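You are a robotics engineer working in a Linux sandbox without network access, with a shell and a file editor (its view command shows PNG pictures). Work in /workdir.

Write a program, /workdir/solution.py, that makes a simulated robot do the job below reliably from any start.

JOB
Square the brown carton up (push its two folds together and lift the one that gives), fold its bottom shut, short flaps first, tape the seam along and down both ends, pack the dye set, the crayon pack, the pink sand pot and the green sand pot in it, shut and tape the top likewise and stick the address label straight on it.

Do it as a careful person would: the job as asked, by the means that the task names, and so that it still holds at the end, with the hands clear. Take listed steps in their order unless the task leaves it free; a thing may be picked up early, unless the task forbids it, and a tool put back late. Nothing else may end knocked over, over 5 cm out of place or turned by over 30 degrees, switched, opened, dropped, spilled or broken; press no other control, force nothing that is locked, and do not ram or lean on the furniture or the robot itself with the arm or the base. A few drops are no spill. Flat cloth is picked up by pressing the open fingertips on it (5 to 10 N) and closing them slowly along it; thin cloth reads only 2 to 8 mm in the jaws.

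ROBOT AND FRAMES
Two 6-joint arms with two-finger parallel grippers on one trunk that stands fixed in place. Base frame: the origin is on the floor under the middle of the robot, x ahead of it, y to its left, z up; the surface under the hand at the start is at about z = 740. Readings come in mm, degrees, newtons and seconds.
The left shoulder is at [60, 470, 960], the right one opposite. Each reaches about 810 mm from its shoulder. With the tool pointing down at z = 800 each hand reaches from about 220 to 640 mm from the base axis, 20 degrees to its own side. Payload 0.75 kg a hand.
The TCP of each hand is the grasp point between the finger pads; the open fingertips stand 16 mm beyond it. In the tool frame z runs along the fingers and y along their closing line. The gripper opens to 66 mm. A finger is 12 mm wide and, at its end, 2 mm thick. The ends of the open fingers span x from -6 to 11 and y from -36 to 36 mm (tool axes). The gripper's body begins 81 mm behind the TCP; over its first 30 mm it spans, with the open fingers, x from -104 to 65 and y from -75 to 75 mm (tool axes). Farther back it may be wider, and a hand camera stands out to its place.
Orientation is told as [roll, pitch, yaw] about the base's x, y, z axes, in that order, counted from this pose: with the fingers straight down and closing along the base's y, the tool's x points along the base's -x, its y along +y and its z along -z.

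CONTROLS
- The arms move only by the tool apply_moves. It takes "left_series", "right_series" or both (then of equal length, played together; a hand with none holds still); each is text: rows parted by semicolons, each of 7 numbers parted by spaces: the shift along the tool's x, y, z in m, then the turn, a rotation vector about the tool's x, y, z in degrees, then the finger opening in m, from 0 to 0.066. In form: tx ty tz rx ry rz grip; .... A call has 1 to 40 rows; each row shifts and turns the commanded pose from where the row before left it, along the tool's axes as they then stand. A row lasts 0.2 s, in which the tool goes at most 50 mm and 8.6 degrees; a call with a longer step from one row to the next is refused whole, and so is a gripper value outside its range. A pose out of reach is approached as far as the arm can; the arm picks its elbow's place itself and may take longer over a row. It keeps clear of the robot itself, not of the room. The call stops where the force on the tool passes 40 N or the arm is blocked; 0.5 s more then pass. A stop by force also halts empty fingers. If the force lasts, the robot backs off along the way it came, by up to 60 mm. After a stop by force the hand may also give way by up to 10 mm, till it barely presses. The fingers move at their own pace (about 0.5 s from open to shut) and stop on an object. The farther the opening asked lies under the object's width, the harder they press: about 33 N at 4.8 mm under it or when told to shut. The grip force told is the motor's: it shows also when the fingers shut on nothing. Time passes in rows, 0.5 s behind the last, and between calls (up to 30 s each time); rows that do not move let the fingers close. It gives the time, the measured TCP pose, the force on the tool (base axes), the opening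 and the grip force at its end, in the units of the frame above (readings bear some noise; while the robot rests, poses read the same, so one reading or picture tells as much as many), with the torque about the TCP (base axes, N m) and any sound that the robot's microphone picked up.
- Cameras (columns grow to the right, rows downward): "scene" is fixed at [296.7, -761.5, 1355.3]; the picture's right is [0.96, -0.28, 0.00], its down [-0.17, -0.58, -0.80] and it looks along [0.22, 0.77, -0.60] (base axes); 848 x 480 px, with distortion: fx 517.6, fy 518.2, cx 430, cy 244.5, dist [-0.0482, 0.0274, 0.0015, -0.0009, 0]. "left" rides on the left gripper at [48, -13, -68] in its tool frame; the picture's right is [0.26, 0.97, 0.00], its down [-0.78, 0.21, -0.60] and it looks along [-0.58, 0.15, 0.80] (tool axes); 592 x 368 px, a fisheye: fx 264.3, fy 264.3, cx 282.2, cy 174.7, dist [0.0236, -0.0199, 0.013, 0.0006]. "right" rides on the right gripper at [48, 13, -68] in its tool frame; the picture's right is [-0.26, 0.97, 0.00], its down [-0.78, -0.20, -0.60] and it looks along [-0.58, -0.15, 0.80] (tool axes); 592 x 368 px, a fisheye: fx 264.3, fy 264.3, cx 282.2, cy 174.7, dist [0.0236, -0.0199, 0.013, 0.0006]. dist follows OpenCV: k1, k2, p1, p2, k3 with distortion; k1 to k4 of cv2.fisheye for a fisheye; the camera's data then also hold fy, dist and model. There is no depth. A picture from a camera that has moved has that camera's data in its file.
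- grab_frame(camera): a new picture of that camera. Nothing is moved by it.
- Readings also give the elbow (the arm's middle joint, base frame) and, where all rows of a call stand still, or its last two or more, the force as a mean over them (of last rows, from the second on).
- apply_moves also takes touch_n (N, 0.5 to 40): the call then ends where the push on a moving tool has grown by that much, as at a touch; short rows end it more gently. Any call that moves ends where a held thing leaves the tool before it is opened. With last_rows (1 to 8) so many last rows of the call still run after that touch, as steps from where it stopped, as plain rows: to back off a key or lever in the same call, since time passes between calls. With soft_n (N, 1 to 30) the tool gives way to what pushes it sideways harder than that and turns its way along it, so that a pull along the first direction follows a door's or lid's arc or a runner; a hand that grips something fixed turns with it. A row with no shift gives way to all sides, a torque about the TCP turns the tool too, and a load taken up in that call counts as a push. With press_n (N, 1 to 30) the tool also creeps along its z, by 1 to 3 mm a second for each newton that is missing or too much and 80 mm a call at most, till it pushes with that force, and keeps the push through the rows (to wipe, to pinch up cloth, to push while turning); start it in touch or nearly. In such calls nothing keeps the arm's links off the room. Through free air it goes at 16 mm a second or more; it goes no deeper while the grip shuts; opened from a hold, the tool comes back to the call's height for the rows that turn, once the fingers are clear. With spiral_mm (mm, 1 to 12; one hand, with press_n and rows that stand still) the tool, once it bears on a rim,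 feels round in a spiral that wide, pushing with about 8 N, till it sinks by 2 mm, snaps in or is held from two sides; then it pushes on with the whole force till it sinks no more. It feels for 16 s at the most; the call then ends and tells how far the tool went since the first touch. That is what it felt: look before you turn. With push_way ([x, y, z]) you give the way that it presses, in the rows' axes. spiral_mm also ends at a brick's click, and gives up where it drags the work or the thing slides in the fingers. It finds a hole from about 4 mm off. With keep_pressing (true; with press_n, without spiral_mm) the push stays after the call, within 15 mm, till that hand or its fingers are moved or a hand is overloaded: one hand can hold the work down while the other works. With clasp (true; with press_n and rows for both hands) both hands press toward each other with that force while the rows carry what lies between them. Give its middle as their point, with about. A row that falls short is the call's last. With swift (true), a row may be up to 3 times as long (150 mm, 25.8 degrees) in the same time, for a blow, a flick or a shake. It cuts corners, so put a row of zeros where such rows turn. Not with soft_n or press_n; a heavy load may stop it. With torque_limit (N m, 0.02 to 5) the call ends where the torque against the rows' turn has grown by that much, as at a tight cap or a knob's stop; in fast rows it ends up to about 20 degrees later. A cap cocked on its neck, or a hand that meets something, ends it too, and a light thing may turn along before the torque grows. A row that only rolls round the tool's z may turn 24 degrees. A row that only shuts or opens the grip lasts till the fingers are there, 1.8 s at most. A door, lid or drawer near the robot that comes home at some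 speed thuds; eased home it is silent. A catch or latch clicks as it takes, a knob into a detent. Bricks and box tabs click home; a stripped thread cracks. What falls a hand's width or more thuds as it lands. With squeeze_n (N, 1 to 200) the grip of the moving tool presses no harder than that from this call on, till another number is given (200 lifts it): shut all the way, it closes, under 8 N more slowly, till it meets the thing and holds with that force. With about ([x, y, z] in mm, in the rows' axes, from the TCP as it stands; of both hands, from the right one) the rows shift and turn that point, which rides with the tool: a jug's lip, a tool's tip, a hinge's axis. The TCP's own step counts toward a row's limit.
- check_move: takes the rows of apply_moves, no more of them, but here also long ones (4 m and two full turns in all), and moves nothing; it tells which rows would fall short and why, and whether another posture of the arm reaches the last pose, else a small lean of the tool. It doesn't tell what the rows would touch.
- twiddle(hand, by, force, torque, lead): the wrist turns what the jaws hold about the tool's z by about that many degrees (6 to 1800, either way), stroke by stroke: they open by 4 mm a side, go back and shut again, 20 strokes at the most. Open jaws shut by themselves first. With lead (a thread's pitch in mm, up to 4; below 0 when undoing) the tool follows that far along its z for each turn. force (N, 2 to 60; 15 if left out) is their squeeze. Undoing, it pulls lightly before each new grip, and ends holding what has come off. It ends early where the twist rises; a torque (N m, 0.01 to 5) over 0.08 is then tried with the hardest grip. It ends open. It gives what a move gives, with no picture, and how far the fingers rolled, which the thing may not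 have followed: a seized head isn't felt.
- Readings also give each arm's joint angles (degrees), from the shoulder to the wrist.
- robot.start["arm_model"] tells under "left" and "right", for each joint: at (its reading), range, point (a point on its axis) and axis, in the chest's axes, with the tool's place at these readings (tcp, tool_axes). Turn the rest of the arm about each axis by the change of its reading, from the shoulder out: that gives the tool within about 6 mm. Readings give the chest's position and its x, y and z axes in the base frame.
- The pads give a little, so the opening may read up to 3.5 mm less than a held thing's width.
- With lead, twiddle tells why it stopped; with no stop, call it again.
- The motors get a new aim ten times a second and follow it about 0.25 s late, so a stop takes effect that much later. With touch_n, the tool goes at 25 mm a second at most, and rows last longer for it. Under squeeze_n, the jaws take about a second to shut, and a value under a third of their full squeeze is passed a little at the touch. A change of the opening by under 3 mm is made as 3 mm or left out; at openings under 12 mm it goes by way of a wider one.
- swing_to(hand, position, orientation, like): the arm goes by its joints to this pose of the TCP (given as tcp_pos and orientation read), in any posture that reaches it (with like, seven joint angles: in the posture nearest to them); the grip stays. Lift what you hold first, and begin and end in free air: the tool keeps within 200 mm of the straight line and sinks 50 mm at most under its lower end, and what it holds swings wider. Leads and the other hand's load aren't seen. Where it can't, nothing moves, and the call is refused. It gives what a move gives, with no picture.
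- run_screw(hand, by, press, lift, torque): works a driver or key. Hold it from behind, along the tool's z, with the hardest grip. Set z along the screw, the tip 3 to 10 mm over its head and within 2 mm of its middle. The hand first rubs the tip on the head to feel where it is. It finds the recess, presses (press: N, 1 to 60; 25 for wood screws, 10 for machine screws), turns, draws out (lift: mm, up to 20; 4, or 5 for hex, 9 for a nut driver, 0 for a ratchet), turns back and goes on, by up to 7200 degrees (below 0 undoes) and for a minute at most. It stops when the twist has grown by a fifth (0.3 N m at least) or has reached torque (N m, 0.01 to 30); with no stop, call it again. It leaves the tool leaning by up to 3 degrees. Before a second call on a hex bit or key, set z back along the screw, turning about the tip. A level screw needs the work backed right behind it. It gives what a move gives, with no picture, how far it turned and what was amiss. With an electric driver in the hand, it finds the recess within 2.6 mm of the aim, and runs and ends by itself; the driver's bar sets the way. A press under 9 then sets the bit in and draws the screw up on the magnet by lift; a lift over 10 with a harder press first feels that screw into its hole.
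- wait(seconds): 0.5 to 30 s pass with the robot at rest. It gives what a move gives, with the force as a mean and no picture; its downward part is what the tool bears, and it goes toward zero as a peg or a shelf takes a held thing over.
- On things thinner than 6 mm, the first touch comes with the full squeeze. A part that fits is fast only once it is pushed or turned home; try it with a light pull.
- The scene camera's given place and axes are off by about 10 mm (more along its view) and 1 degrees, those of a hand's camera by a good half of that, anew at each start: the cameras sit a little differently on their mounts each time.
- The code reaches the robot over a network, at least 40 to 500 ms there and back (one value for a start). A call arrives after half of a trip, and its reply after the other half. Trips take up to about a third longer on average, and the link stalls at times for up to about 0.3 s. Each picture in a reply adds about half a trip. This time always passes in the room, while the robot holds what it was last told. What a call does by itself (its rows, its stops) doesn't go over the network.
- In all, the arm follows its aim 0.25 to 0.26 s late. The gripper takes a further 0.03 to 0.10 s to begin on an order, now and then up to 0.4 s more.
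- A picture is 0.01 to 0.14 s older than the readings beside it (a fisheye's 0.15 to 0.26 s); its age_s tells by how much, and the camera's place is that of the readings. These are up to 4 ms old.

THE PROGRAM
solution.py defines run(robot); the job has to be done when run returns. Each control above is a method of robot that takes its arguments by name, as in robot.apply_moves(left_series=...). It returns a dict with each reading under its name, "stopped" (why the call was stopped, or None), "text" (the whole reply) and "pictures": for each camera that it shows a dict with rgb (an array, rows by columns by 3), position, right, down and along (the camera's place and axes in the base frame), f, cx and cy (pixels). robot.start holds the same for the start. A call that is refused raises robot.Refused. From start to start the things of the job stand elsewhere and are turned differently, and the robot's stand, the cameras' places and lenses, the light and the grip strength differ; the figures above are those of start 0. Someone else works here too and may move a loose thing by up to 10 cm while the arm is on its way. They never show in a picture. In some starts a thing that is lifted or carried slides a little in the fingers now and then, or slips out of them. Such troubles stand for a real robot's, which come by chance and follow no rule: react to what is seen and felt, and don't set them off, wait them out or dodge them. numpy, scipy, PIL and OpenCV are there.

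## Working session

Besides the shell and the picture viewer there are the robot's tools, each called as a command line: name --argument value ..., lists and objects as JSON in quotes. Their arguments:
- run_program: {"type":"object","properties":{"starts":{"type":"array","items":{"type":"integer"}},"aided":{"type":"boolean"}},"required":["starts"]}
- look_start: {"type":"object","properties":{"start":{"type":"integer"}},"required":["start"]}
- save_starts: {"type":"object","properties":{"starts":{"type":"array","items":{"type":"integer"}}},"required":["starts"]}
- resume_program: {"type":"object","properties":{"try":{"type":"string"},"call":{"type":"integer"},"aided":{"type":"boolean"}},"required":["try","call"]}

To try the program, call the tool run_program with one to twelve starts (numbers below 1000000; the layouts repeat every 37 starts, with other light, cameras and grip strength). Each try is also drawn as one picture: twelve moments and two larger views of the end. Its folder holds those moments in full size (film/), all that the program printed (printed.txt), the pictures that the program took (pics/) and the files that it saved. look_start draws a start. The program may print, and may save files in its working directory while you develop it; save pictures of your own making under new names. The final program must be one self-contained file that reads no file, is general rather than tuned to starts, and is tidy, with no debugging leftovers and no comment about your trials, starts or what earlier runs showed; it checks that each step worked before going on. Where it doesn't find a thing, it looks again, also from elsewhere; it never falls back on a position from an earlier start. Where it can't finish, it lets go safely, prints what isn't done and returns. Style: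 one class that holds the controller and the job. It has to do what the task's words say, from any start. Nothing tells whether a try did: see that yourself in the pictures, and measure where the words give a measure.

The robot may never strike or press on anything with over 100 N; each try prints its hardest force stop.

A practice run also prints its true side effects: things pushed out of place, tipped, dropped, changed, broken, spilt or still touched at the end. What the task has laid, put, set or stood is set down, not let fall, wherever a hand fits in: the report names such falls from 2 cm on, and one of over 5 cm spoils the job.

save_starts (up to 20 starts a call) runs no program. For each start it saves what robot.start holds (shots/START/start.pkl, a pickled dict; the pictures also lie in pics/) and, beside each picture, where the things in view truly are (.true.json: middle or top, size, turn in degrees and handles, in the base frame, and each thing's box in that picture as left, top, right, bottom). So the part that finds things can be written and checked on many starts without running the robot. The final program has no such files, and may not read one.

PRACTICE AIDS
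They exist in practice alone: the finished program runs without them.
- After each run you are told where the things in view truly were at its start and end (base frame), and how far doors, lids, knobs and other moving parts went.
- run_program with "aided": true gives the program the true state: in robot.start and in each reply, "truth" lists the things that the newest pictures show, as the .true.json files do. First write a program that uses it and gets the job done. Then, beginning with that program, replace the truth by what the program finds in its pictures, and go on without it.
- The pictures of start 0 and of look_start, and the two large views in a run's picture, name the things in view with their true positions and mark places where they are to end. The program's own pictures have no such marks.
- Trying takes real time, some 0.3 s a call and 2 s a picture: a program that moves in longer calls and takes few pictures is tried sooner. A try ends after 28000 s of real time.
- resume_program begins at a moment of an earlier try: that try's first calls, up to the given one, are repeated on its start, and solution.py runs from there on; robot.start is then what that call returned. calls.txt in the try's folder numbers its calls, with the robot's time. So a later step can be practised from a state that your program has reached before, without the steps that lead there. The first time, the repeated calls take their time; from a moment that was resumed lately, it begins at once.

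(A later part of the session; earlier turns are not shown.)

```bash
cd /workdir && cat src/a_head.py src/b_geom.py src/c_init.py
```

```text
"""Makes up the carton, packs it, tapes it shut and labels it.

Lengths are in mm, angles in degrees, forces in N. A hand's pose is the place p of its fingertips and its axes R.
The carton's axes are a (along its seam, away from the left arm) and f (out of its back wall).
"""
from itertools import product

import cv2
import numpy as np
from scipy import sparse
from scipy.spatial.transform import Rotation

X, Y, Z = np.eye(3)
O = np.zeros(3)
HANDS = ("left", "right")
MIRROR = {"left": np.array([1., -1, 1]), "right": np.ones(3)}
SHOULDER = np.array([60., -470, 960])
TIP = 16                                                   # from the TCP to the fingertips
LIMITS = np.array([[-175, -104, 2, -175, -105, -175], [175, 70, 178, 175, 126, 175.]])
STIFFNESS = np.array([72., 300, 260, 70, 90, 9])           # of the joints, N m / rad
FRICTION = np.array([.12, .1, .45, .17, .23, .22])         # how far each joint trails its aim, the shoulder by its load
SAG = np.array([0, .145, .08, .28, .21, 0])                # how far each joint gives under the arm's weight, by its load
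BENT = 30                                                  # the elbow's angle near full stretch

TABLE = 740.
LONG, WIDE = 113.5, 78.5                                   # from the carton's middle to the outside of its walls
FLAP = 74
SEAM = -82                                                 # the bearing of the seam that suits the hands
RIM = {"bottom": 913.75, "top": 839.5, "open": 913.}       # height of the side that is up, once shut; of the open top flaps
GOODS = {"pink sand pot": (50, 50, 38), "green sand pot": (50, 50, 38), "dye set": (100, 50, 32), "crayon pack": (92, 52, 22)}
STOWED = {                                                 # u, v and height in the carton; the hand's lean along f, and its shift
    "crayon pack": (42, 16, 10, 1, 30, 28), "dye set": (-11, 13, 6, 1, 27, 28),
    "pink sand pot": (-7, 41, 37, 1, 12, 0), "green sand pot": (-7, -17, 37, -1, 12, 0)}
SIZES = {**GOODS, "flat carton": (374, 244, 13), "tape gun": (307, 125, 58), "label": (76, 114, 75)}
CELL = 5                                                   # of the grid on which things are searched for
COLOURS = {                                                # ranges of hue, saturation and brightness, the table's being 1
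    "pink": [(-42, -12, .18, 1, .55, 9)], "green": [(100, 145, .11, 1, .4, 9)], "purple": [(245, 290, .16, 1, .3, 9)],
    "orange": [(13, 28.5, .25, 1, .6, 9), (13, 35, .56, 1, 1.25, 9)], "brown": [(24, 44, .28, .85, .3, 1.45)],
    "red or orange": [(-8, 14, .3, 1, .35, 9), (0, 35, .53, 1, .3, 9)],
    "white": [(0, 360, 0, .14, 1.28, 9)], "grey": [(0, 360, 0, .055, .72, 1.22)], "dark": [(0, 360, 0, 1, 0, .5)]}


def vec(*v):
    return np.array(v, float)


def size(v):
    return float(np.linalg.norm(v))


def unit(v):
    return np.asarray(v, float) / np.linalg.norm(v, axis=-1, keepdims=True)


def sin(deg):
    return np.sin(np.radians(deg))


def cos(deg):
    return np.cos(np.radians(deg))


def wrap(deg, period=360):
    return (deg + period / 2) % period - period / 2


def turn(rotvec):
    """The matrix of a rotation vector in degrees."""
    return cv2.Rodrigues(np.radians(rotvec))[0]


def turn_of(R):
    return Rotation.from_matrix(R).as_rotvec(degrees=True)


def heading(deg):
    return vec(cos(deg), sin(deg), 0)


def bearing(v):
    return float(np.degrees(np.arctan2(v[1], v[0])))


def frame(z, x):
    """Tool axes with the fingers along z and the camera's side toward x."""
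    y = unit(np.cross(z, x))
    return np.column_stack([np.cross(y, unit(z)), y, unit(z)])


def lean(way, deg, side=1):
    """Fingers down, pointing deg toward way and closing across it; the camera trails (side 1) or leads (-1)."""
    return frame(sin(deg) * way - cos(deg) * Z, -side * (cos(deg) * way + sin(deg) * Z))


def goal(p=None, R=None, grip=None, push=None):
    """A waypoint of one hand; what is left out stays as it was."""
    return {k: v for k, v in dict(p=p, R=R, grip=grip, push=push).items() if v is not None}


def forward(hand, q):
    """Fingertips, tool axes, elbow and wrist at the joint angles q."""
    m = MIRROR[hand]
    R = turn(q[0] * Z) @ turn(q[1] * Y)
    elbow = SHOULDER + R @ vec(60, 0, 300)
    R = R @ turn(q[2] * Y)
    wrist = elbow + 300 * R[:, 2]
    R = R @ turn(q[3] * Z) @ turn(q[4] * Y) @ turn(q[5] * Z)
    return m * (wrist + (200 + TIP) * R[:, 2]), m[:, None] * R * m, m * elbow, m * wrist


def inverse(hand, p, R):
    """The joint angles for a pose, with the wrist bent down and bent up; none if it is out of reach."""
    m = MIRROR[hand]
    R = m[:, None] * R * m
    w = m * p - (200 + TIP) * R[:, 2] - SHOULDER
    upper, fore, d = np.hypot(60, 300), 300., size(w)
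    if not 50 < d < upper + fore - 1.5:
        return []
    crook = np.degrees(np.arctan2(60, 300))
    q1 = bearing(w)
    q2 = np.degrees(np.arccos(w[2] / d) - np.arccos((upper ** 2 + d ** 2 - fore ** 2) / (2 * upper * d))) - crook
    q3 = np.degrees(np.arccos((d ** 2 - upper ** 2 - fore ** 2) / (2 * upper * fore))) + crook
    W = (turn(q1 * Z) @ turn((q2 + q3) * Y)).T @ R
    q4, q5, q6 = bearing(W[:, 2]), np.degrees(np.arccos(np.clip(W[2, 2], -1, 1))), bearing((-W[2, 0], W[2, 1]))
    return [vec(q1, q2, q3, q4, q5, q6), vec(q1, q2, q3, wrap(q4 + 180), -q5, wrap(q6 + 180))]


def jacobian(hand, q, lever=O):
    """Shift (mm) of a point that rides with the hand, and turn of the tool (degrees), for a degree of each joint."""
    m = MIRROR[hand]
    p, R, elbow, wrist = forward(hand, q)
    fore = turn(q[0] * Z) @ turn((q[1] + q[2]) * Y)
    axes = vec(Z, fore[:, 1], fore[:, 1], fore[:, 2], fore @ turn(q[3] * Z) @ Y, m * R[:, 2]) * m * m[1]
    arms = p + R @ lever - vec(m * SHOULDER, m * SHOULDER, elbow, wrist, wrist, wrist)
    return np.vstack([np.radians(np.cross(axes, arms)).T, axes.T])


def spare(q):
    """How far the joints are from their nearest limit."""
    return min((q - LIMITS[0]).min(), (LIMITS[1] - q).min()) - 4


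def bend_of(view, angle):
    """The factor by which a fisheye stretches an angle (radians) off its axis."""
    return 1 + sum(k * angle ** (2 * i + 2) for i, k in enumerate(view["dist"]))


def pixels(view, lines):
    """Where sight lines, in the camera's axes, lie in its picture."""
    out = np.hypot(lines[..., 0], lines[..., 1]) + 1e-9
    angle = np.arctan2(out, lines[..., 2])
    return lines[..., :2] * (view["f"] * angle * bend_of(view, np.minimum(angle, 1.3)) / out)[..., None] + (view["cx"], view["cy"])


def sight_lines(view, points):
    flat = (points - (view["cx"], view["cy"])) / view["f"]
    angle = out = np.hypot(*flat.T) + 1e-9
    for _ in range(8):
        angle = out / bend_of(view, angle)
    return np.column_stack([flat * (np.sin(angle) / out)[:, None], np.cos(angle)])


def block(p, yaw, dims, **more):
    """A cuboid with the middle of its underside at p."""
    return dict(p=p, yaw=yaw, dims=vec(*dims), **more)


def corners(b, count=2):
    """Points of a block: its corners, or a finer grid."""
    grid = np.stack(np.meshgrid(*[np.linspace(-.5, .5, count)] * 2, (0, 1)), -1).reshape(-1, 3)
    return b["p"] + grid * b["dims"] @ turn(b["yaw"] * Z).T


def box(u0, u1, v0, v1, w0, w1):
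    return vec(*[(u, v, w) for u in (u0, u1) for v in (v0, v1) for w in (w0, w1)])


def drum(u, v, radius, w0, w1):
    return vec(*[(u + radius * cos(t), v + radius * sin(t), w) for t in range(0, 360, 20) for w in (w0, w1)])


def tube(slant, low, high):
    """The carton's four walls, about the middle of the back one."""
    ring = vec((112, 0), (-112, 0), (-112 - 150 * cos(slant), -155 * sin(slant)), (112 - 150 * cos(slant), -155 * sin(slant)))
    return vec(*[[(*ring[k], z) for k in (i - 1, i) for z in (low, high)] for i in range(4)])


def carton_parts(form, angle):
    """The carton from its middle on the table: lying or standing with walls aslant, or square with its long flaps raised."""
    if form == "lying":
        return (tube(angle, -122, 122) + (150 * cos(angle), 155 * sin(angle) + 2, 0))[..., [0, 2, 1]]
    if form == "standing":
        return tube(angle, 0, 246) + (0, 77, 0)
    high, inner = RIM[form] - TABLE, max(77 - FLAP * cos(angle), 0)
    return [np.vstack([box(-LONG, LONG, -WIDE, WIDE, 0, high), box(-109, 109, -inner, inner, high, high + FLAP * sin(angle))])]


def floor_grid(height):
    return np.stack(np.broadcast_arrays(np.arange(150, 800, CELL)[:, None], np.arange(-800, 620, CELL), height), -1)


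def gap(points, blocks):
    """How near the points come to the blocks; below 0, how far they lie within."""
    nearest = np.inf
    for b in blocks:
        out = np.abs((points - b["p"]) @ turn(b["yaw"] * Z) - b["dims"] * Z / 2) - b["dims"] / 2
        nearest = min(nearest, (np.linalg.norm(np.maximum(out, 0), axis=1) + np.minimum(out[:, :2].max(1), 0) * (out[:, 2] <= 0)).min())
    return nearest


def fingers(opening):
    """Points on the outside of the fingers, in the tool's axes."""
    return vec(*[(x, side * (opening / 2 + 2 + .38 * h), -h) for h in (0, 15, 30, 50, 75)
                 for x in (-6 - .29 * h, 11 + .23 * h) for side in (-1, 1)])


BODY = np.vstack([corners(block(vec(-8, 0, -125), 0, (55, 154, 30)), 4),       # the fingers' rail
                  corners(block(vec(45, 0, -115), 0, (40, 52, 25))),           # the hand's camera
                  corners(block(vec(-74, 0, -165), 0, (77, 60, 53)), 3)])      # the bracket opposite
GUN_AXES = lean(X, 37).T                                                       # of the held tape gun, in the tool's axes
ROLLER = vec(188, -32, 22)                                                     # from the fingertips, in the gun's axes
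LOOKS = {                                                                      # colour, its height, and convex parts that show it
    "pink sand pot": ("pink", 36, [drum(0, 0, 24, 0, 38)]),
    "green sand pot": ("green", 36, [drum(0, 0, 24, 0, 38)]),
    "dye set": ("purple", 30, [box(-50, 50, -25, 25, 0, 32)]),
    "crayon pack": ("orange", 20, [box(-46, 46, -26, 26, 0, 22)]),
    "flat carton": ("brown", 10, [box(-187, 187, -122, 122, 2, 10)]),
    "tape gun": ("red or orange", 46, [drum(32.5, 8.5, 50.5, 5, 52), box(-153, -20, -26, -7.5, 14, 44),
                                       np.vstack([drum(70, 38, 1, 5, 50), drum(141, -50, 10, 5, 50)])]),
    "label": ("white", 75, [box(-38, 38, -57, 57, 75, 75)])}
DECK = block(vec(-125, 0, 0), 0, (600, 1400, 830))


class Packer:
    """The controller and the job."""

    def __init__(self, robot):
        self.robot, self.reply, self.heard = robot, robot.start, ""
        self.error = {h: np.zeros(12) for h in HANDS}          # joint offsets, then the camera's shift and turn
        self.trim = {h: np.zeros(6) for h in HANDS}
        self.lever = {h: O for h in HANDS}                     # where a push acts, in the tool's axes
        self.state = {h: dict(grip=66.) for h in HANDS}
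        self.aim, self.unsure, self.things, self.grey = {}, set(), {}, {}
        for h in HANDS:
            self.resync(h)
```

```bash
cd /workdir && cat src/d_arm.py src/e_sight.py
```

```text
    # ------------------------------------------------------------------ arms

    def call(self, name, **args):
        reply = getattr(self.robot, name)(**args)
        if "left_tcp_pos" in reply:
            self.reply = reply
        self.heard += str(reply.get("heard", ""))
        return reply

    def read_joints(self, hand):
        return np.delete(vec(*self.reply[hand + "_joint angles"]), 2)

    def pose(self, hand):
        """Where the hand truly is, as far as the calibration knows."""
        return forward(hand, self.read_joints(hand) + self.error[hand][:6])[:2]

    def opening(self, hand):
        return self.reply[hand + "_grip_width"]

    def force(self, hand):
        return vec(*self.reply[hand + "_wrist_force"])

    def want(self, hand):
        return self.state[hand]["p"]

    def lack(self, hand):
        return size(self.pose(hand)[0] - self.want(hand))

    def resync(self, hand):
        """After a stop the arm's aim is only roughly known: it holds the hand where it stands."""
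        q = self.read_joints(hand) + self.error[hand][:6]
        self.state[hand].update(zip("pR", forward(hand, q)), q=q, push=O, way=np.zeros(6))
        self.trim[hand] = np.zeros(6)
        self.aim[hand] = self.aim_for(hand, self.state[hand])
        self.unsure.add(hand)

    def take_aim(self, hand):
        """In free air, tells the arm outright the aim that it is thought to have."""
        p, R = self.aim[hand]
        angles = Rotation.from_matrix(R * vec(-1, 1, -1)).as_euler("xyz", degrees=True)
        self.call("swing_to", hand=hand, position=p.tolist(), orientation=angles.tolist(), like=self.reply[hand + "_joint angles"])
        self.unsure.discard(hand)

    def solve(self, hand, p, R, near=None, bend=0):
        """Joint angles within the limits for a pose, nearest to near; bend picks the wrist's side. None if there are none."""
        near = self.state[hand]["q"] if near is None else near
        found = [q for q in inverse(hand, p, R) if spare(q) > 0 and q[4] * bend >= 0]
        return min(found, key=lambda q: np.abs(q - near)[3:].sum(), default=None)

    def follow(self, hand, p, R, near):
        """Joint angles for a pose that the arm comes to smoothly from near."""
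        found = [near + wrap(q - near) for q in inverse(hand, p, R)]
        return min(found, key=lambda q: np.abs(q - near)[3:].sum(), default=None)

    def line(self, hand, a, b, rows):
        """Joint angles along the straight way from state a to state b; the wrist rolls the way that its limits allow."""
        D = a["R"].T @ b["R"]
        axis = np.cross(Z, D[:, 2])
        swing = unit(axis) * np.degrees(np.arctan2(size(axis), D[2, 2])) if size(axis) > 1e-8 else O
        short = turn_of(turn(-swing) @ D)[2]
        for roll in (short, short - np.copysign(360, short))[:1 + (abs(short) > 60)]:
            path = [a["q"]]
            for t in np.arange(1, rows + 1) / rows:
                q = self.follow(hand, a["p"] + (b["p"] - a["p"]) * t, a["R"] @ turn(swing * t) @ turn(roll * t * Z), path[-1])
                if q is None or spare(q) < -2:
                    break
                path.append(q)
            else:
                return path
        return self.arc(hand, a, b, rows, 0)

    def steady(self, path):
        """Whether the wrist keeps away from its straight posture, where its joints would whirl."""
        return min(abs(q[4]) for q in path) > 10

    def arc(self, hand, a, b, rows, bend):
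        """Joint angles along a way on which the working point goes straight and the wrist turns evenly, but not while straight."""
        q = self.solve(hand, b["p"], b["R"], a["q"], bend)
        if q is None:
            raise RuntimeError(f"the {hand} hand can't reach {np.round(b['p'])}")
        path, lever = np.linspace(a["q"], q, rows + 1), self.lever[hand]
        if a["q"][4] * q[4] < 0:
            pace = np.cumsum(np.clip(abs(path[1:, 4] + path[:-1, 4]) / 24 - .5, .05, 1))
            path[1:, 3::2] = path[0, 3::2] + np.outer(pace / pace[-1], (q - path[0])[3::2])
        for q, point in zip(path[1:-1], np.linspace(a["p"] + a["R"] @ lever, b["p"] + b["R"] @ lever, rows + 1)[1:]):
            for _ in range(6):
                p, R = forward(hand, q)[:2]
                J = jacobian(hand, q, lever)[:3, :3]
                q[:3] += np.linalg.solve(J.T @ J + np.eye(3), J.T @ (point - p - R @ lever))
                q[2] = max(q[2], min(a["q"][2], path[-1][2], BENT))
        return list(path)

    def plan(self, paths, step=35., spin=7., fly=None):
        """The states of the hands row by row. With fly (the wrist's bend, or 0) the arms go by their joints."""
        paths = {h: p if isinstance(p, list) else [p] for h, p in paths.items()}
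        states = {h: [self.state[h]] for h in paths}
        for i in range(max(map(len, paths.values()))):
            ends = {h: (states[h][-1], {**states[h][-1], **(p[i] if i < len(p) else {})}) for h, p in paths.items()}

            straight = {h: fly is None and self.steady(self.line(h, *ends[h], 8)) for h in paths}

            def route(h, n):
                return self.line(h, *ends[h], n) if straight[h] else self.arc(h, *ends[h], n, fly or 0)

            rows = 1
            for h, (a, b) in ends.items():
                qs = route(h, 8)
                poses = [forward(h, q)[:2] for q in qs]
                rows = max(rows, size(b["push"] - a["push"]) / 5, np.abs(np.diff(qs, axis=0)).max() * 8 / (2 * spin),
                           *(8 * max(size(p1 - p0) / step, size(turn_of(R0.T @ R1)) / spin)
                             for (p0, R0), (p1, R1) in zip(poses, poses[1:])))
            rows = int(np.ceil(rows - 1e-3))
            for h, (a, b) in ends.items():
                for k, q in enumerate(route(h, rows)[1:], 1):
                    last = states[h][-1]
                    states[h].append(dict(zip("pR", forward(h, q)), q=q, grip=b["grip"],
                                          push=a["push"] + (b["push"] - a["push"]) * k / rows,
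                                          way=np.clip(last["way"] + (q - last["q"]) / .12, -1, 1)))
        return {h: s[1:] for h, s in states.items()}

    def aim_for(self, hand, state):
        """The aim that brings the soft, offset joints to a state and makes the hand push as it says."""
        load = jacobian(hand, state["q"], -130 * Z)[2]
        q = state["q"] - self.error[hand][:6] + self.trim[hand] + SAG * load + state["way"] * FRICTION * vec(1, abs(load[1]), 1, 1, 1, 1)
        if state["push"].any():
            torque = np.degrees(jacobian(hand, state["q"], self.lever[hand])[:3].T @ state["push"])
            q = q + np.degrees(torque / 1000 / STIFFNESS)
        p, R = forward(hand, q)[:2]
        return p - TIP * R[:, 2], R

    def move(self, left=None, right=None, step=35., spin=7., fly=None, hold=0):
        """Takes the hands through their waypoints. A stop on the way is an error."""
        states = self.plan({h: p for h, p in zip(HANDS, (left, right)) if p is not None}, step, spin, fly)
        rows, last = [], dict(self.aim)
        for now in zip(*(s + s[-1:] * hold for s in states.values())):
            now = dict(zip(states, now))
            aims = {h: self.aim_for(h, s) for h, s in now.items()}
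            steps = {h: (p - last[h][0], turn_of(last[h][1].T @ R)) for h, (p, R) in aims.items()}
            parts = 1 + int(max(max(size(d) / 49, size(r) / 8.4) for d, r in steps.values()))
            for t in np.arange(1, parts + 1) / parts:
                rows.append({h: (last[h][0] + d * t, last[h][1] @ turn(r * t), now[h]) for h, (d, r) in steps.items()})
            last.update(aims)
        for first in range(0, len(rows), 40):
            series = {}
            for h in states:
                text = []
                for p, R, self.state[h] in (row[h] for row in rows[first:first + 40]):
                    p0, R0 = self.aim[h]
                    numbers = (*R0.T @ (p - p0) / 1000, *turn_of(R0.T @ R), self.state[h]["grip"] / 1000)
                    text.append(" ".join(f"{v:.6f}" for v in numbers))
                    self.aim[h] = p, R
                series[h + "_series"] = ";".join(text)
            reply = self.call("apply_moves", **series)
            short = [k for k in reply if "out of reach" in k]
            if reply["stopped"] or short:
                for h in states:
                    self.resync(h)
                raise RuntimeError(reply["stopped"] or short[0])
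        for h in states:
            self.state[h]["q"] = self.follow(h, self.want(h), self.state[h]["R"], self.read_joints(h))

    def go(self, hand, *path, **options):
        self.move(**{hand: list(path)}, **options)

    def ease_off(self, hand):
        """Lifts fingertips that bear on the table just clear of it."""
        for _ in range(3):
            if self.force(hand)[2] > 12:
                self.go(hand, goal(self.want(hand) + 2.5 * Z))

    def wait_for(self, done, seconds):
        for _ in range(int(seconds / 1.5)):
            if done():
                break
            self.call("wait", seconds=1.2)
        return done()

    def settle(self, *hands, tolerance=1.5):
        """Takes up what the hands, in free air, still lack of their places."""
        weight = vec(1, 1, 1, 3, 3, 3)
        for _ in range(3):
            off = [h for h in hands if self.lack(h) > tolerance]
            if not off:
                break
            for h in off:
                (p, R), state = self.pose(h), self.state[h]
                J = jacobian(h, state["q"]) * weight[:, None]
                lack = np.linalg.solve(J.T @ J + np.eye(6), J.T @ (np.r_[state["p"] - p, turn_of(state["R"] @ R.T)] * weight))
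                big = np.abs(lack) > .08
                self.trim[h] = np.clip(self.trim[h] + lack * big, -1.5, 1.5)
                state["way"] = np.where(big, np.sign(lack), state["way"])
            self.move(**{h: goal() for h in off}, hold=1)
            tolerance += .7

    def reaches(self, hand, p, R, bend=0):
        """Whether the hand gets to a pose with its elbow still bent and its wrist off the robot's deck."""
        q = self.solve(hand, p, R, bend=bend)
        if q is None or q[2] < BENT:
            return False
        wrist = forward(hand, q)[3]
        return gap(p + BODY @ R.T, [DECK]) > 18 and (wrist[0] > 215 or wrist[2] > 885)

    def fly(self, left=None, right=None, over=None, bend=1, **options):
        """Takes hands far through free air: up to the height over, across, and down to their goals."""
        goals = {h: g for h, g in zip(HANDS, (left, right)) if g is not None}
        path = {h: [g] for h, g in goals.items()}
        if over:
            for h, g in goals.items():
                self.trim[h] = np.zeros(6)
                path[h] = [self.raised(h, self.state[h], over), self.raised(h, g, over), g]
            self.move(**{h: goal(p[0]["p"], p[0]["R"], push=O) for h, p in path.items()}, fly=0)
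            path = {h: p[1:] for h, p in path.items()}
            for h in sorted(self.unsure & set(goals)):
                self.take_aim(h)
        self.move(**path, fly=bend, **options)

    def raised(self, hand, pose, height):
        """A pose lifted to a height, and drawn toward the shoulder as far as the arm needs."""
        p = vec(*pose["p"][:2], max(pose["p"][2], height))
        wrist = p - (200 + TIP) * pose["R"][:, 2] - MIRROR[hand] * SHOULDER
        excess = size(wrist[:2]) - np.sqrt(597 ** 2 - wrist[2] ** 2)
        if excess > 0 and p[2] > pose["p"][2]:
            p[:2] -= unit(wrist[:2]) * excess
        return goal(p, pose["R"], pose.get("grip"), pose.get("push"))

    # ------------------------------------------------------------------ cameras

    def look(self, hand):
        """Takes a picture with a resting hand's camera."""
        picture = self.call("grab_frame", camera=hand)["pictures"][hand]
        q = self.read_joints(hand)
        p, R = forward(hand, q)[:2]
        axes = np.column_stack([picture[k] for k in ("right", "down", "along")])
        return dict(picture, hand=hand, q=q, opening=self.opening(hand), mount=(R.T @ (picture["position"] - p), R.T @ axes))

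    def camera(self, view):
        """The calibrated place and axes of the camera that took a picture."""
        error = self.error[view["hand"]]
        p, R = forward(view["hand"], view["q"] + error[:6] + view.get("play", 0))[:2]
        return p + R @ (view["mount"][0] + error[6:9]), R @ turn(error[9:]) @ view["mount"][1]

    def facing(self, hand, p, target, side):
        """A waypoint at p, or as near as the hand gets, from which its camera, on the side with that bearing, sees target."""
        for _ in range(20):
            R = frame(target - p, heading(side)) @ turn(18 * Y)
            if self.reaches(hand, p, R, 1):
                break
            p = p + .12 * (self.rest(hand)["p"] - p) * (1, 1, 0)
        return goal(p, R, 66)

    def rest(self, hand):
        return goal(MIRROR[hand] * vec(400, -330, 1000), lean(X, 5), 66)

    def survey(self):
        """Circles both hands over the table and photographs it from many postures."""
        views = []
        for k, side in enumerate((50, -30, 20, -70, -10, 40, -55, 70)):
            out = vec(70 * cos(45 * k), 140 * sin(45 * k), 90 * (k % 2))
            self.fly(self.facing("left", vec(360, 200, 945) + out, vec(450, 110 + out[1] / 2, TABLE), 180 + side),
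                     self.facing("right", vec(360, -300, 945) + out, vec(450, -280 + out[1] / 2, TABLE), 180 - side),
                     over=None if k else 1000, hold=2)
            views += map(self.look, HANDS)
        return views

    def matches(self, views):
        """The sight lines, in the cameras' axes, of the spots that two pictures have in common, and those pictures' numbers."""
        sift, spots, found = cv2.SIFT_create(1200, contrastThreshold=.02), [], []
        for view in views:
            grey = cv2.cvtColor(view["rgb"], cv2.COLOR_RGB2GRAY)
            lit = cv2.blur(grey, (9, 9)) > .4 * np.percentile(grey, 75)
            points, marks = sift.detectAndCompute(grey, cv2.erode(np.uint8(lit), np.ones((5, 5))))
            lines = sight_lines(view, vec(*[k.pt for k in points]) - .25)
            origin, axes = self.camera(view)
            spots.append((origin, lines, lines @ axes.T, np.sqrt(marks / marks.sum(1, keepdims=True))))
        for i, (origin_i, own_i, lines_i, marks_i) in enumerate(spots):
            for j, (origin_j, own_j, lines_j, marks_j) in enumerate(spots[:i]):
                base = unit(origin_j - origin_i)
                possible = (abs(unit(np.cross(lines_i, base)) @ lines_j.T) < .2) & ((lines_i @ base)[:, None] > lines_j @ base - .1)
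                unlike = np.sqrt(np.maximum(2 - 2 * possible * (marks_i @ marks_j.T), 0))
                best, (first, second) = unlike.argmin(1), np.partition(unlike, 1, axis=1)[:, :2].T
                good = (first < np.minimum(.72 * second, .45)) & (unlike.argmin(0)[best] == np.arange(len(best)))
                found.append((own_i[good], own_j[best[good]], np.tile([i, j], (good.sum(), 1))))
        return [np.vstack(column) for column in zip(*found)]

    def calibrate(self, views):
        """Finds the joints' offsets and the cameras' mounts with which the pictures' sight lines meet, those of the table on it."""
        def misses(a, b, base):
            """By how many pixels two sight lines miss each other, and how high over the first camera they come nearest."""
            na, nb, across = np.cross(base, a), np.cross(base, b), np.cross(a, b)
            return np.stack([views[0]["f"] * (na * b).sum(1) / np.sqrt((na ** 2 + nb ** 2).sum(1)),
                             a[:, 2] * (nb * across).sum(1) / ((across ** 2).sum(1) + 1e-6)])

        own_a, own_b, pairs = self.matches(views)
        n, e = len(views), 1e-4
        x, effect = np.zeros(24 + 6 * n), np.zeros((6 * n, 24 + 6 * n))
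        prior = 1 / np.r_[[1.5, 1, 1, 2.5, 2.5, 2.5, 5, 5, 5, .5, .5, .5] * 2, [.08] * 6 * n] ** 2
        for i, view in enumerate(views):
            rows, k = slice(6 * i, 6 * i + 6), 12 * HANDS.index(view["hand"])
            effect[rows, k:k + 6] = effect[rows, 24 + 6 * i:30 + 6 * i] = jacobian(view["hand"], view["q"], view["mount"][0])
            effect[rows, k + 6:k + 12] = np.kron(np.eye(2), forward(view["hand"], view["q"])[1])
        cells = np.repeat(np.arange(2 * len(pairs)), 12), np.tile((6 * pairs[:, :, None] + np.arange(6)).ravel(), 2)
        for scale in (20, 15, 10, 7, 5, 4, 3, 2, 1.5, 1, 1, 1, 1, 1, 1):
            origins, axes = (np.array(v)[pairs] for v in zip(*map(self.camera, views)))
            a, b = np.einsum("nij,nj->ni", axes[:, 0], own_a), np.einsum("nij,nj->ni", axes[:, 1], own_b)
            base = origins[:, 1] - origins[:, 0]
            off = misses(a, b, base)
            shift, turn_a, turn_b = (np.stack([(misses(*nudged(e * d)) - off) / e for d in np.eye(3)], -1) for nudged in (
                lambda d: (a, b, base + d), lambda d: (a @ turn(d).T, b, base), lambda d: (a, b @ turn(d).T, base)))
            off[1] += origins[:, 0, 2] - TABLE
            weight = np.tile(1 / (1 + (off[0] / scale) ** 2) / scale, (2, 1))
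            weight[1] *= (scale < 3) * (abs(off[1]) < 5) * (abs((a * b).sum(1)) < .98) / (1 + (off[1] / 2 / scale) ** 2)
            slopes = np.dstack([vec(O, Z)[:, None] - shift, turn_a, shift, turn_b]) * weight[..., None]
            J = sparse.csr_matrix((slopes.ravel(), cells), (off.size, 6 * n))
            x -= np.linalg.solve(effect.T @ (J.T @ J @ effect) + np.diag(prior), effect.T @ (J.T @ (weight * off).ravel()) + prior * x)
            self.error = dict(zip(HANDS, x[:24].reshape(2, 12).copy()))
            for view, play in zip(views, x[24:].reshape(n, 6).copy()):
                view["play"] = play
        for hand in HANDS:
            self.resync(hand)
        self.check(np.mean(abs(off[0]) < 1.5) > .5, "the pictures of the table don't agree")
```

```bash
cd /workdir && cat src/f_find.py src/g_carton.py
```

```text
    # ------------------------------------------------------------------ finding things

    def balance(self, views):
        """Takes the table's grey as the measure of each camera's colours."""
        for hand in HANDS:
            seen = np.vstack([self.sample(v, v["rgb"], floor_grid(TABLE)[30:75, 40:220]).reshape(-1, 3) for v in views if v["hand"] == hand])
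            top = seen.max(1)
            self.grey[hand] = np.median(seen[(top > .6 * np.percentile(top, 75)) & (np.ptp(seen, axis=1) < .22 * top)], axis=0)

    def sample(self, view, image, points):
        origin, axes = self.camera(view)
        return cv2.remap(image, np.float32(pixels(view, (points - origin) @ axes)), None, cv2.INTER_LINEAR)

    def evidence(self, view, colour):
        """A picture of 1 where it shows the colour, of -1 where it shows another, and of 0 where it tells nothing."""
        rgb = cv2.GaussianBlur(np.float32(view["rgb"] / self.grey[view["hand"]]), (3, 3), .7)
        hue, strength, light = cv2.split(cv2.cvtColor(rgb, cv2.COLOR_RGB2HSV))

        def shows(name):
            return np.any([((hue - h0) % 360 <= h1 - h0) & (s0 <= strength) & (strength <= s1) & (v0 <= light) & (light <= v1)
                           for h0, h1, s0, s1, v0, v1 in COLOURS[name]], axis=0)

        own = cv2.morphologyEx(np.uint8(shows(colour)), cv2.MORPH_CLOSE, np.ones((3, 3)))
        return np.float32(np.where(own, 1, np.where(shows("dark") | shows("white"), 0, -1)))

    def plan_view(self, views, colour, height):
        """What the pictures tell of a colour at each place over the table."""
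        layers = np.array([self.sample(v, self.evidence(v, colour), floor_grid(height)) for v in views])
        return layers.sum(0) / (abs(layers).sum(0) + .5)

    def fit(self, views, colour, shape, guess, steps):
        """Varies the numbers of a shape, a list of convex parts, till its outline covers the colour best in all pictures.

        Gives the numbers and the share, from -1 to 1, by which the pictures agree inside that outline.
        """
        points, sights = np.vstack(shape(*guess)), []
        middle, radius = (points.min(0) + points.max(0)) / 2, size(np.ptp(points, axis=0)) / 2 + 30
        for view in views:
            origin, axes = self.camera(view)
            axes, half = frame(middle - origin, axes[:, 0]), np.tan(np.arcsin(min(radius / size(middle - origin), .88)))
            lines = np.stack(np.broadcast_arrays(*np.meshgrid(*[np.linspace(-half, half, 201)] * 2), 1), -1)
            sights.append((origin, axes, half, self.sample(view, self.evidence(view, colour), origin + lines @ axes.T)))

        def covered(numbers):
            parts, inside = shape(*numbers), []
            for origin, axes, half, seen in sights:
                mask = np.zeros((201, 201), np.uint8)
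                for part in parts:
                    P = (part - origin) @ axes
                    cv2.fillConvexPoly(mask, cv2.convexHull(np.int32(1600 * (P[:, :2] / np.maximum(P[:, 2:], 5) / half + 1))), 1, shift=4)
                inside.append(seen[mask > 0])
            return np.concatenate(inside)

        best, score = vec(*guess), covered(guess).sum()
        moves = np.diag(steps)[np.nonzero(steps)]
        for scale in (4, 2, 1, .5, .25):
            for _ in range(12):
                before = score
                for move in np.vstack([moves, -moves]) * scale:
                    tried = covered(best + move).sum()
                    if tried > score:
                        best, score = best + move, tried
                if score == before:
                    break
        inside = covered(best)
        return best, score / (abs(inside).sum() + .1 * len(inside) / len(views) + 1)

    def locate(self, views, name, within=np.inf):
        """Searches for a thing, within a distance of where it was. Notes and gives it as a block, or gives None."""
        colour, height, parts = LOOKS[name]

        def shape(x, y, yaw):
            return [vec(x, y, TABLE) + part @ turn(yaw * Z).T for part in parts]

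        seen, places, tries = self.plan_view(views, colour, TABLE + height), floor_grid(TABLE).reshape(-1, 3), []
        was = self.things.get(name, block(O, 0, O))
        near = np.linalg.norm(places - was["p"], axis=1) < within
        for yaw in was["yaw"] + np.arange(-40, 41, 10) if name == "tape gun" and within < np.inf else range(0, 360, 10):
            mask = np.zeros((101, 101), np.float32)
            for part in shape(0, 0, yaw):
                cv2.fillConvexPoly(mask, cv2.convexHull(np.int32(part[:, 1::-1] / CELL + 50.5)), 1)
            match = cv2.filter2D(seen, -1, 1.7 * mask - .7 * cv2.dilate(mask, np.ones((7, 7))), borderType=cv2.BORDER_CONSTANT).ravel()[near]
            tries.append((match.max(), *places[near][match.argmax(), :2], yaw))
        (x, y, yaw), share = self.fit(views, colour, shape, max(tries)[1:], (2, 2, 0 if "pot" in name else 2))
        if share < .15:
            return None
        yaw = wrap(yaw) if name == "tape gun" else wrap(yaw + 60, 180) - 60 if name == "flat carton" else wrap(yaw + 90, 180) - 90
        self.things[name] = block(vec(x, y, TABLE), yaw, SIZES[name])
        return self.things[name]

    def search(self, hand, name):
        """Looks for a thing from high over the hand's half of the table."""
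        views, m = [], MIRROR[hand]
        for y, side in ((-450, 150), (-280, 200), (-130, 230)):
            self.fly(**{hand: self.facing(hand, m * vec(330, y, 1050), m * vec(440, y, TABLE), m[1] * side)}, over=1040, hold=2)
            views.append(self.look(hand))
        thing = self.locate(views, name)
        self.check(thing, f"the {name} isn't to be seen")
        return thing

    def hover(self, hand, name, pose, over):
        """Takes a hand to its waypoint pose(thing) over a thing, anew till it sees the thing still there. Gives the thing."""
        for _ in range(4):
            before = self.things[name]
            self.fly(**{**{h: self.rest(h) for h in HANDS if not self.state[h]["push"].any()}, hand: pose(before)}, over=over, hold=2)
            thing = self.locate([self.look(hand)], name, 130) or self.search(hand, name)
            if size(pose(thing)["p"] - self.want(hand)) < 12:
                return thing
        raise RuntimeError(f"the {name} doesn't keep its place")

    def find_carton(self, form, angle):
        """Looks at the carton from both ends and corrects its place. Gives the angle of its walls or of its long flaps."""
        def shape(x, y, yaw, angle):
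            return [vec(x, y, TABLE) + part @ turn(yaw * Z).T for part in carton_parts(form, angle)]

        points, views = np.vstack(shape(*self.middle[:2], self.yaw, angle)), []
        top = points[:, 2].max()
        centre = vec(*points.mean(0)[:2], top - 70)
        for aside in (-50, 20):
            self.fly(*[self.facing(h, centre + vec(aside, 190 * k, 170), centre, 180 - 45 * k) for h, k in zip(HANDS, (1, -1))], over=top + 60, hold=2)
            views += map(self.look, HANDS)
            (x, y, yaw, angle), share = self.fit(views, "brown", shape, (*self.middle[:2], self.yaw, angle), (2, 2, 1, 2))
            if share > .7:
                break
        self.check(share > .6, "the carton isn't where and as it should be")
        self.set_carton(vec(x, y), yaw)
        return angle

    def table_edges(self, views):
        """The x of the table's front edge and the y of its left edge."""
        seen, grid = self.plan_view(views, "grey", TABLE), floor_grid(TABLE)
        front = np.cumsum(np.percentile(seen[:, 100:210], 70, axis=1)[:60]).argmin()
        left = 200 + np.cumsum(np.percentile(seen[front + 4:front + 50], 70, axis=0)[200:]).argmax()
        return grid[front, left, :2]

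    # ------------------------------------------------------------------ the carton

    def set_carton(self, middle, yaw):
        self.middle, self.yaw = vec(*middle[:2], 0), yaw
        self.a, self.f = heading(yaw), heading(yaw + 90)

    def spot(self, u, v, z):
        return self.middle + u * self.a + v * self.f + z * Z

    def drag(self, flat, place):
        """Slides the flat carton toward a place under the fingertips, those of both hands if they reach it."""
        def on(hand, t, lift, push=0):
            swing, k = by * (t - .5), 1 if hand == "right" else -1
            p = flat["p"] + t * (place["p"] - flat["p"]) + k * spread * heading(swing - 90) + (10 + lift) * Z
            return goal(p, lean(heading(swing + 55 * k), 20), 66, -push * Z)

        hands, by = HANDS, np.clip(place["yaw"] - flat["yaw"], -45, 45)
        spread = 97 / max(abs(cos(flat["yaw"] + by / 2)), .65)
        if not all(self.reaches("left", g["p"], g["R"]) for g in (on("left", t, 0) for t in (0, .5, 1))):
            hands, spread = HANDS[1:], 0
        self.fly(*[on(h, 0, 60) if h in hands else self.rest(h) for h in HANDS], over=900)
        self.move(**{h: [on(h, 0, 12), on(h, 0, 0, 3), on(h, 0, 0, 7)] for h in hands}, step=8, hold=1)
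        self.move(**{h: [on(h, t, 0, 7) for t in (.25, .5, .75, 1)] for h in hands}, step=10, spin=3, hold=2)
        self.move(**{h: [on(h, 1, 15), on(h, 1, 80)] for h in hands}, step=15)
        self.set_carton(place["p"] - 75 * heading(flat["yaw"] + by), flat["yaw"] + by)

    def square_up(self):
        """Pushes the folds together, lifts the right one and holds the walls up till their creases have set, unless it slips."""
        a, near, far = self.a, self.spot(-110, 0, TABLE), self.spot(260, 0, TABLE)
        self.fly(goal(near - 10 * a + 55 * Z, lean(a, 30), 66), goal(far + 12 * a + 55 * Z, lean(-a, 42), 66), over=880)
        self.move(goal(near - 8 * a + 16 * Z), goal(far + 10 * a + 18 * Z), step=12)
        self.settle(*HANDS, tolerance=2.5)
        self.move(goal(near - 7 * a + Z), goal(far + 9 * a + 2 * Z), step=4)
        near[2], far[2] = self.pose("left")[0][2], self.pose("right")[0][2]
        self.check(max(near[2], far[2]) < TABLE + 9, "the fingers aren't on the table beside the folds")
        self.state["right"]["way"] = np.zeros(6)
        self.move([goal(near - 4 * a, push=-10 * Z), goal(push=8 * a - 10 * Z), goal(push=14 * a - 10 * Z)],
                  [goal(far, push=-2 * Z), goal(push=-10 * a - 2 * Z), goal(push=-20 * a - 2 * Z)], step=4)

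        def fold(angle, **more):
            return goal(far + 150 * ((cos(angle) - 1) * a + sin(angle) * Z) - 3 * a - 7 * Z, **more)

        self.go("right", fold(12, push=-20 * a), step=4)
        if self.lack("right") < 22:
            self.move([goal(push=12 * a - 10 * Z), goal(push=8 * a - 8 * Z)], [fold(20, push=-13 * a), fold(30, push=-8 * a)], step=8)
            self.move(goal(push=6 * a - 3 * Z), [fold(40, push=-6 * a - 2 * Z), fold(50, push=-5 * a - 2 * Z)], step=10)
            self.go("left", goal(near + 2 * a + 11 * Z, lean(a, 52), push=4 * a), spin=4)
            self.move(goal(near - 6 * a + 11 * Z), [fold(t) for t in np.linspace(58, 95, 5)], step=12)
            self.call("wait", seconds=10)
            self.go("right", *[fold(t, push=O) for t in np.linspace(87, 30, 6)], goal(fold(30)["p"] + 30 * a), step=15)
        self.move([goal(near - 20 * a + 40 * Z, push=O), goal(near - 50 * a + 200 * Z, lean(a, 30))],
                  [goal(push=O), goal(fold(30)["p"] + 50 * a + 150 * Z)])

    def stand_up(self, slant, middle, yaw):
        """Takes the open carton by its back bottom flap and stands it, bottom up, with its back wall where that will stay."""
        a, f, height = self.a, self.f, 5 + 150 * sin(slant)
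        edge = self.spot(150 * cos(slant) - 50, -124, TABLE + height)

        def pitched(deg, swing=0):
            return turn(swing * Z) @ frame(cos(deg) * f - sin(deg) * Z, a) @ turn(-26 * Y)

        first = next((deg for deg in (35, 42) if self.reaches("right", edge, pitched(deg))), 49)
        self.fly(right=goal(edge + 7 * f + 80 * Z, pitched(first), 66), over=edge[2] + 110)
        self.go("right", goal(edge + 7 * f + 14 * Z), goal(edge + 28 * f), step=14)
        start = edge + 34 * f + (first - 9) * Z
        self.go("right", goal(start, grip=0), step=8, hold=2)
        self.check(1 < self.opening("right") < 8, "the flap of the open carton isn't in the fingers")
        swing = yaw - self.yaw
        self.set_carton(middle, yaw)
        end, path = self.spot(-50, WIDE - 2, 0), []
        for t in np.linspace(.13, 1, 6):
            tip = 90 * t ** .7
            p = start + (end - start) * t
            p[2] = TABLE + 222 * sin(tip) + (start[2] - TABLE) * cos(tip) + 4
            path.append(goal(p, pitched(first + (90 - first) * t, swing * t)))
        self.go("right", *path, goal(end + 972 * Z), step=15, spin=4, hold=2)
        self.go("right", goal(grip=40), hold=1)
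        self.go("right", goal(self.spot(10, WIDE - 2, 1018), lean(-self.a, 38)))

    def pinch(self, hand, u, v, rim, tilt, grip=50):
        """Holds a standing long flap, leaning to the hand's own side."""
        p = self.spot(u, v * (WIDE - 2), rim + 45)
        for R in (lean(self.a if hand == "left" else -self.a, tilt + more) for more in (0, 5, 10, 15)):
            above = p - 60 * R[:, 2] / -R[2, 2]
            if self.reaches(hand, p, R) and self.reaches(hand, above, R):
                break
        self.fly(**{hand: goal(above, R, grip)}, over=rim + 105)
        self.go(hand, goal(p), step=20)
        self.go(hand, goal(grip=0), hold=1)
        self.check(1 < self.opening(hand) < 8, "a long flap isn't in the fingers")

    def unpinch(self, hand):
        self.go(hand, goal(grip=40, push=O), hold=1)
        ahead = self.state[hand]["R"][:, 2]
        self.go(hand, goal(self.want(hand) + 55 * ahead / ahead[2]))

    def carry(self, middle, yaw):
        """Slides the carton, which the right hand holds by a flap, to another place."""
        swing = turn((yaw - self.yaw) * Z)
        self.go("right", goal(middle + swing @ (self.want("right") - self.middle), swing @ self.state["right"]["R"]), step=10, spin=3)
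        self.set_carton(middle, yaw)

    def on_flap(self, end, rim, angle, along=44, off=5, push=0, v=30):
        """A waypoint off the outside of the short flap at the left (-1) or right end, folded by an angle."""
        outside = cos(angle) * end * self.a + sin(angle) * Z
        p = self.spot(end * (110 - along * sin(angle)), v, rim - 7 + along * cos(angle))
        return goal(p + off * outside, push=-push * outside)

    def strain(self):
        """By how much the hands lack their places relative to each other."""
        return size(self.pose("left")[0] - self.want("left") - self.pose("right")[0] + self.want("right"))

    def lock_square(self, shift):
        """Carries the slanting walls against two fingers, which square them, and folds the first flap between the long ones."""
        def on(*numbers):
            return self.on_flap(-1, rim, *numbers, v=17)

        rim, a, angles = RIM["bottom"], heading(SEAM), (0, 20, 40, 60, 80, 102)
        self.pinch("right", 20, 1, rim, 30, 32)
        self.carry(self.station + shift * a, SEAM)
        self.set_carton(self.station, SEAM)
        self.fly(goal(on(0, 105, 36)["p"], lean(a, 50), 36), over=rim + 105)
        self.go("left", on(0, 60, 30), step=20)
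        self.move(on(0, 60, 10, 2), goal(self.want("right") - shift * a, push=-3 * a), step=8)
        for push in (4, 6, 8):
            self.move([on(t, 60 - t / 9, 3, push * (1 - t / 200)) for t in angles], [goal(push=-push * cos(t / 1.5) * a) for t in angles], step=7)
            self.call("wait", seconds=4)
            folded = self.strain() < 14
            self.move([on(55, 54, 12), on(10, 110) if folded else on(0, 62, 15)], goal(push=O), step=20)
            if folded:
                return
        raise RuntimeError("the walls don't come square")

    def fold_short(self, hand, rim):
        """Folds the short flap on the hand's side well past level and holds it there till its crease has set."""
        end = -1 if hand == "left" else 1
        R = lean(self.f, 10)
        self.fly(**{hand: goal(self.on_flap(end, rim, 0, 105, 36)["p"], R, 0)}, over=rim + 105)
        self.go(hand, self.on_flap(end, rim, 0, 58, 36), step=20)
        self.go(hand, *[self.on_flap(end, rim, t, max(44, 58 - t / 7), push=t / 30) for t in (0, 25, 55, 85, 115, 140, 158)], step=8)
        self.call("wait", seconds=9)
        self.check(self.lack(hand) < 12, "a short flap doesn't fold")
        self.go(hand, self.on_flap(end, rim, 130), self.on_flap(end, rim, 100), self.on_flap(end, rim, 60, 50, 15),
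                self.on_flap(end, rim, 20, 110), step=20)

    def fold_long(self, rim):
        """Folds both long flaps, each against the other hand's hold, and leaves the left hand pressing across the seam."""
        a, f = self.a, self.f
        sweep = ((0, 54, 3), (22, 50, 5), (38, 36, 3), (45, 18, 1), (46, 3, 0))
        self.pinch("right", -15, -1, rim, 38)
        self.go("right", goal(push=2 * f - 6 * Z))
        back = self.spot(-80, 77, rim - 2)
        self.fly(goal(back + 35 * f + 105 * Z, lean(a, 48), 0), over=rim + 105)
        self.go("left", goal(back + 32 * f + 55 * Z), step=20)
        self.go("left", *[goal(back - d * f + z * Z, push=-n * f - (5 - n) * Z) for d, z, n in sweep], step=8)
        self.wait_for(lambda: self.lack("left") < 20, 9)
        self.check(self.lack("left") < 20, "the back flap doesn't fold")
        self.go("left", goal(back - 40 * f + 2 * Z, lean(a, 24)), goal(push=-18 * Z))
        self.unpinch("right")
        front = self.spot(-15, -77, rim - 2)
        self.go("right", goal(front - 35 * f + 98 * Z, grip=0), goal(front - 30 * f + 55 * Z), step=20)
        self.move([goal(push=-18 * Z - .6 * n * f) for _, _, n in sweep],
                  [goal(front + d * f + z * Z, push=n * f - (5 - n) * Z) for d, z, n in sweep], step=8)
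        self.go("right", goal(push=-10 * Z))
        self.call("wait", seconds=6)
        self.check(self.lack("right") < 20, "the front flap doesn't fold")
        self.go("right", goal(self.want("right") + 60 * Z, push=O), goal(self.spot(60, -150, rim + 150)))
        self.go("left", goal(self.want("left") + 65 * Z, push=O), step=15)

    def hold_shut(self, rim):
        """Presses both long flaps down with the left hand's open fingers, one on each side of the seam."""
        p = self.spot(-80, 0, rim)
        self.fly(goal(p + 68 * Z, lean(self.a, 24), 66), over=rim + 60)
        self.settle("left")
        self.go("left", goal(p + 2 * Z, push=-8 * Z), goal(push=-16 * Z), step=10)
        self.check(abs(self.pose("left")[0][2] - rim) < 12, "the long flaps aren't down")

    def shut(self, side):
        """Folds one side of the carton shut, short flaps first."""
        rim = RIM[side]
        self.pinch("left", -70, 1, rim, 45)
        if self.opening("right") < 8:
            self.unpinch("right")
        self.fold_short("right", rim)
        self.pinch("right", 62, 1, rim, 38)
        self.unpinch("left")
        self.fold_short("left", rim)
        self.unpinch("right")
        self.fold_long(rim)
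```

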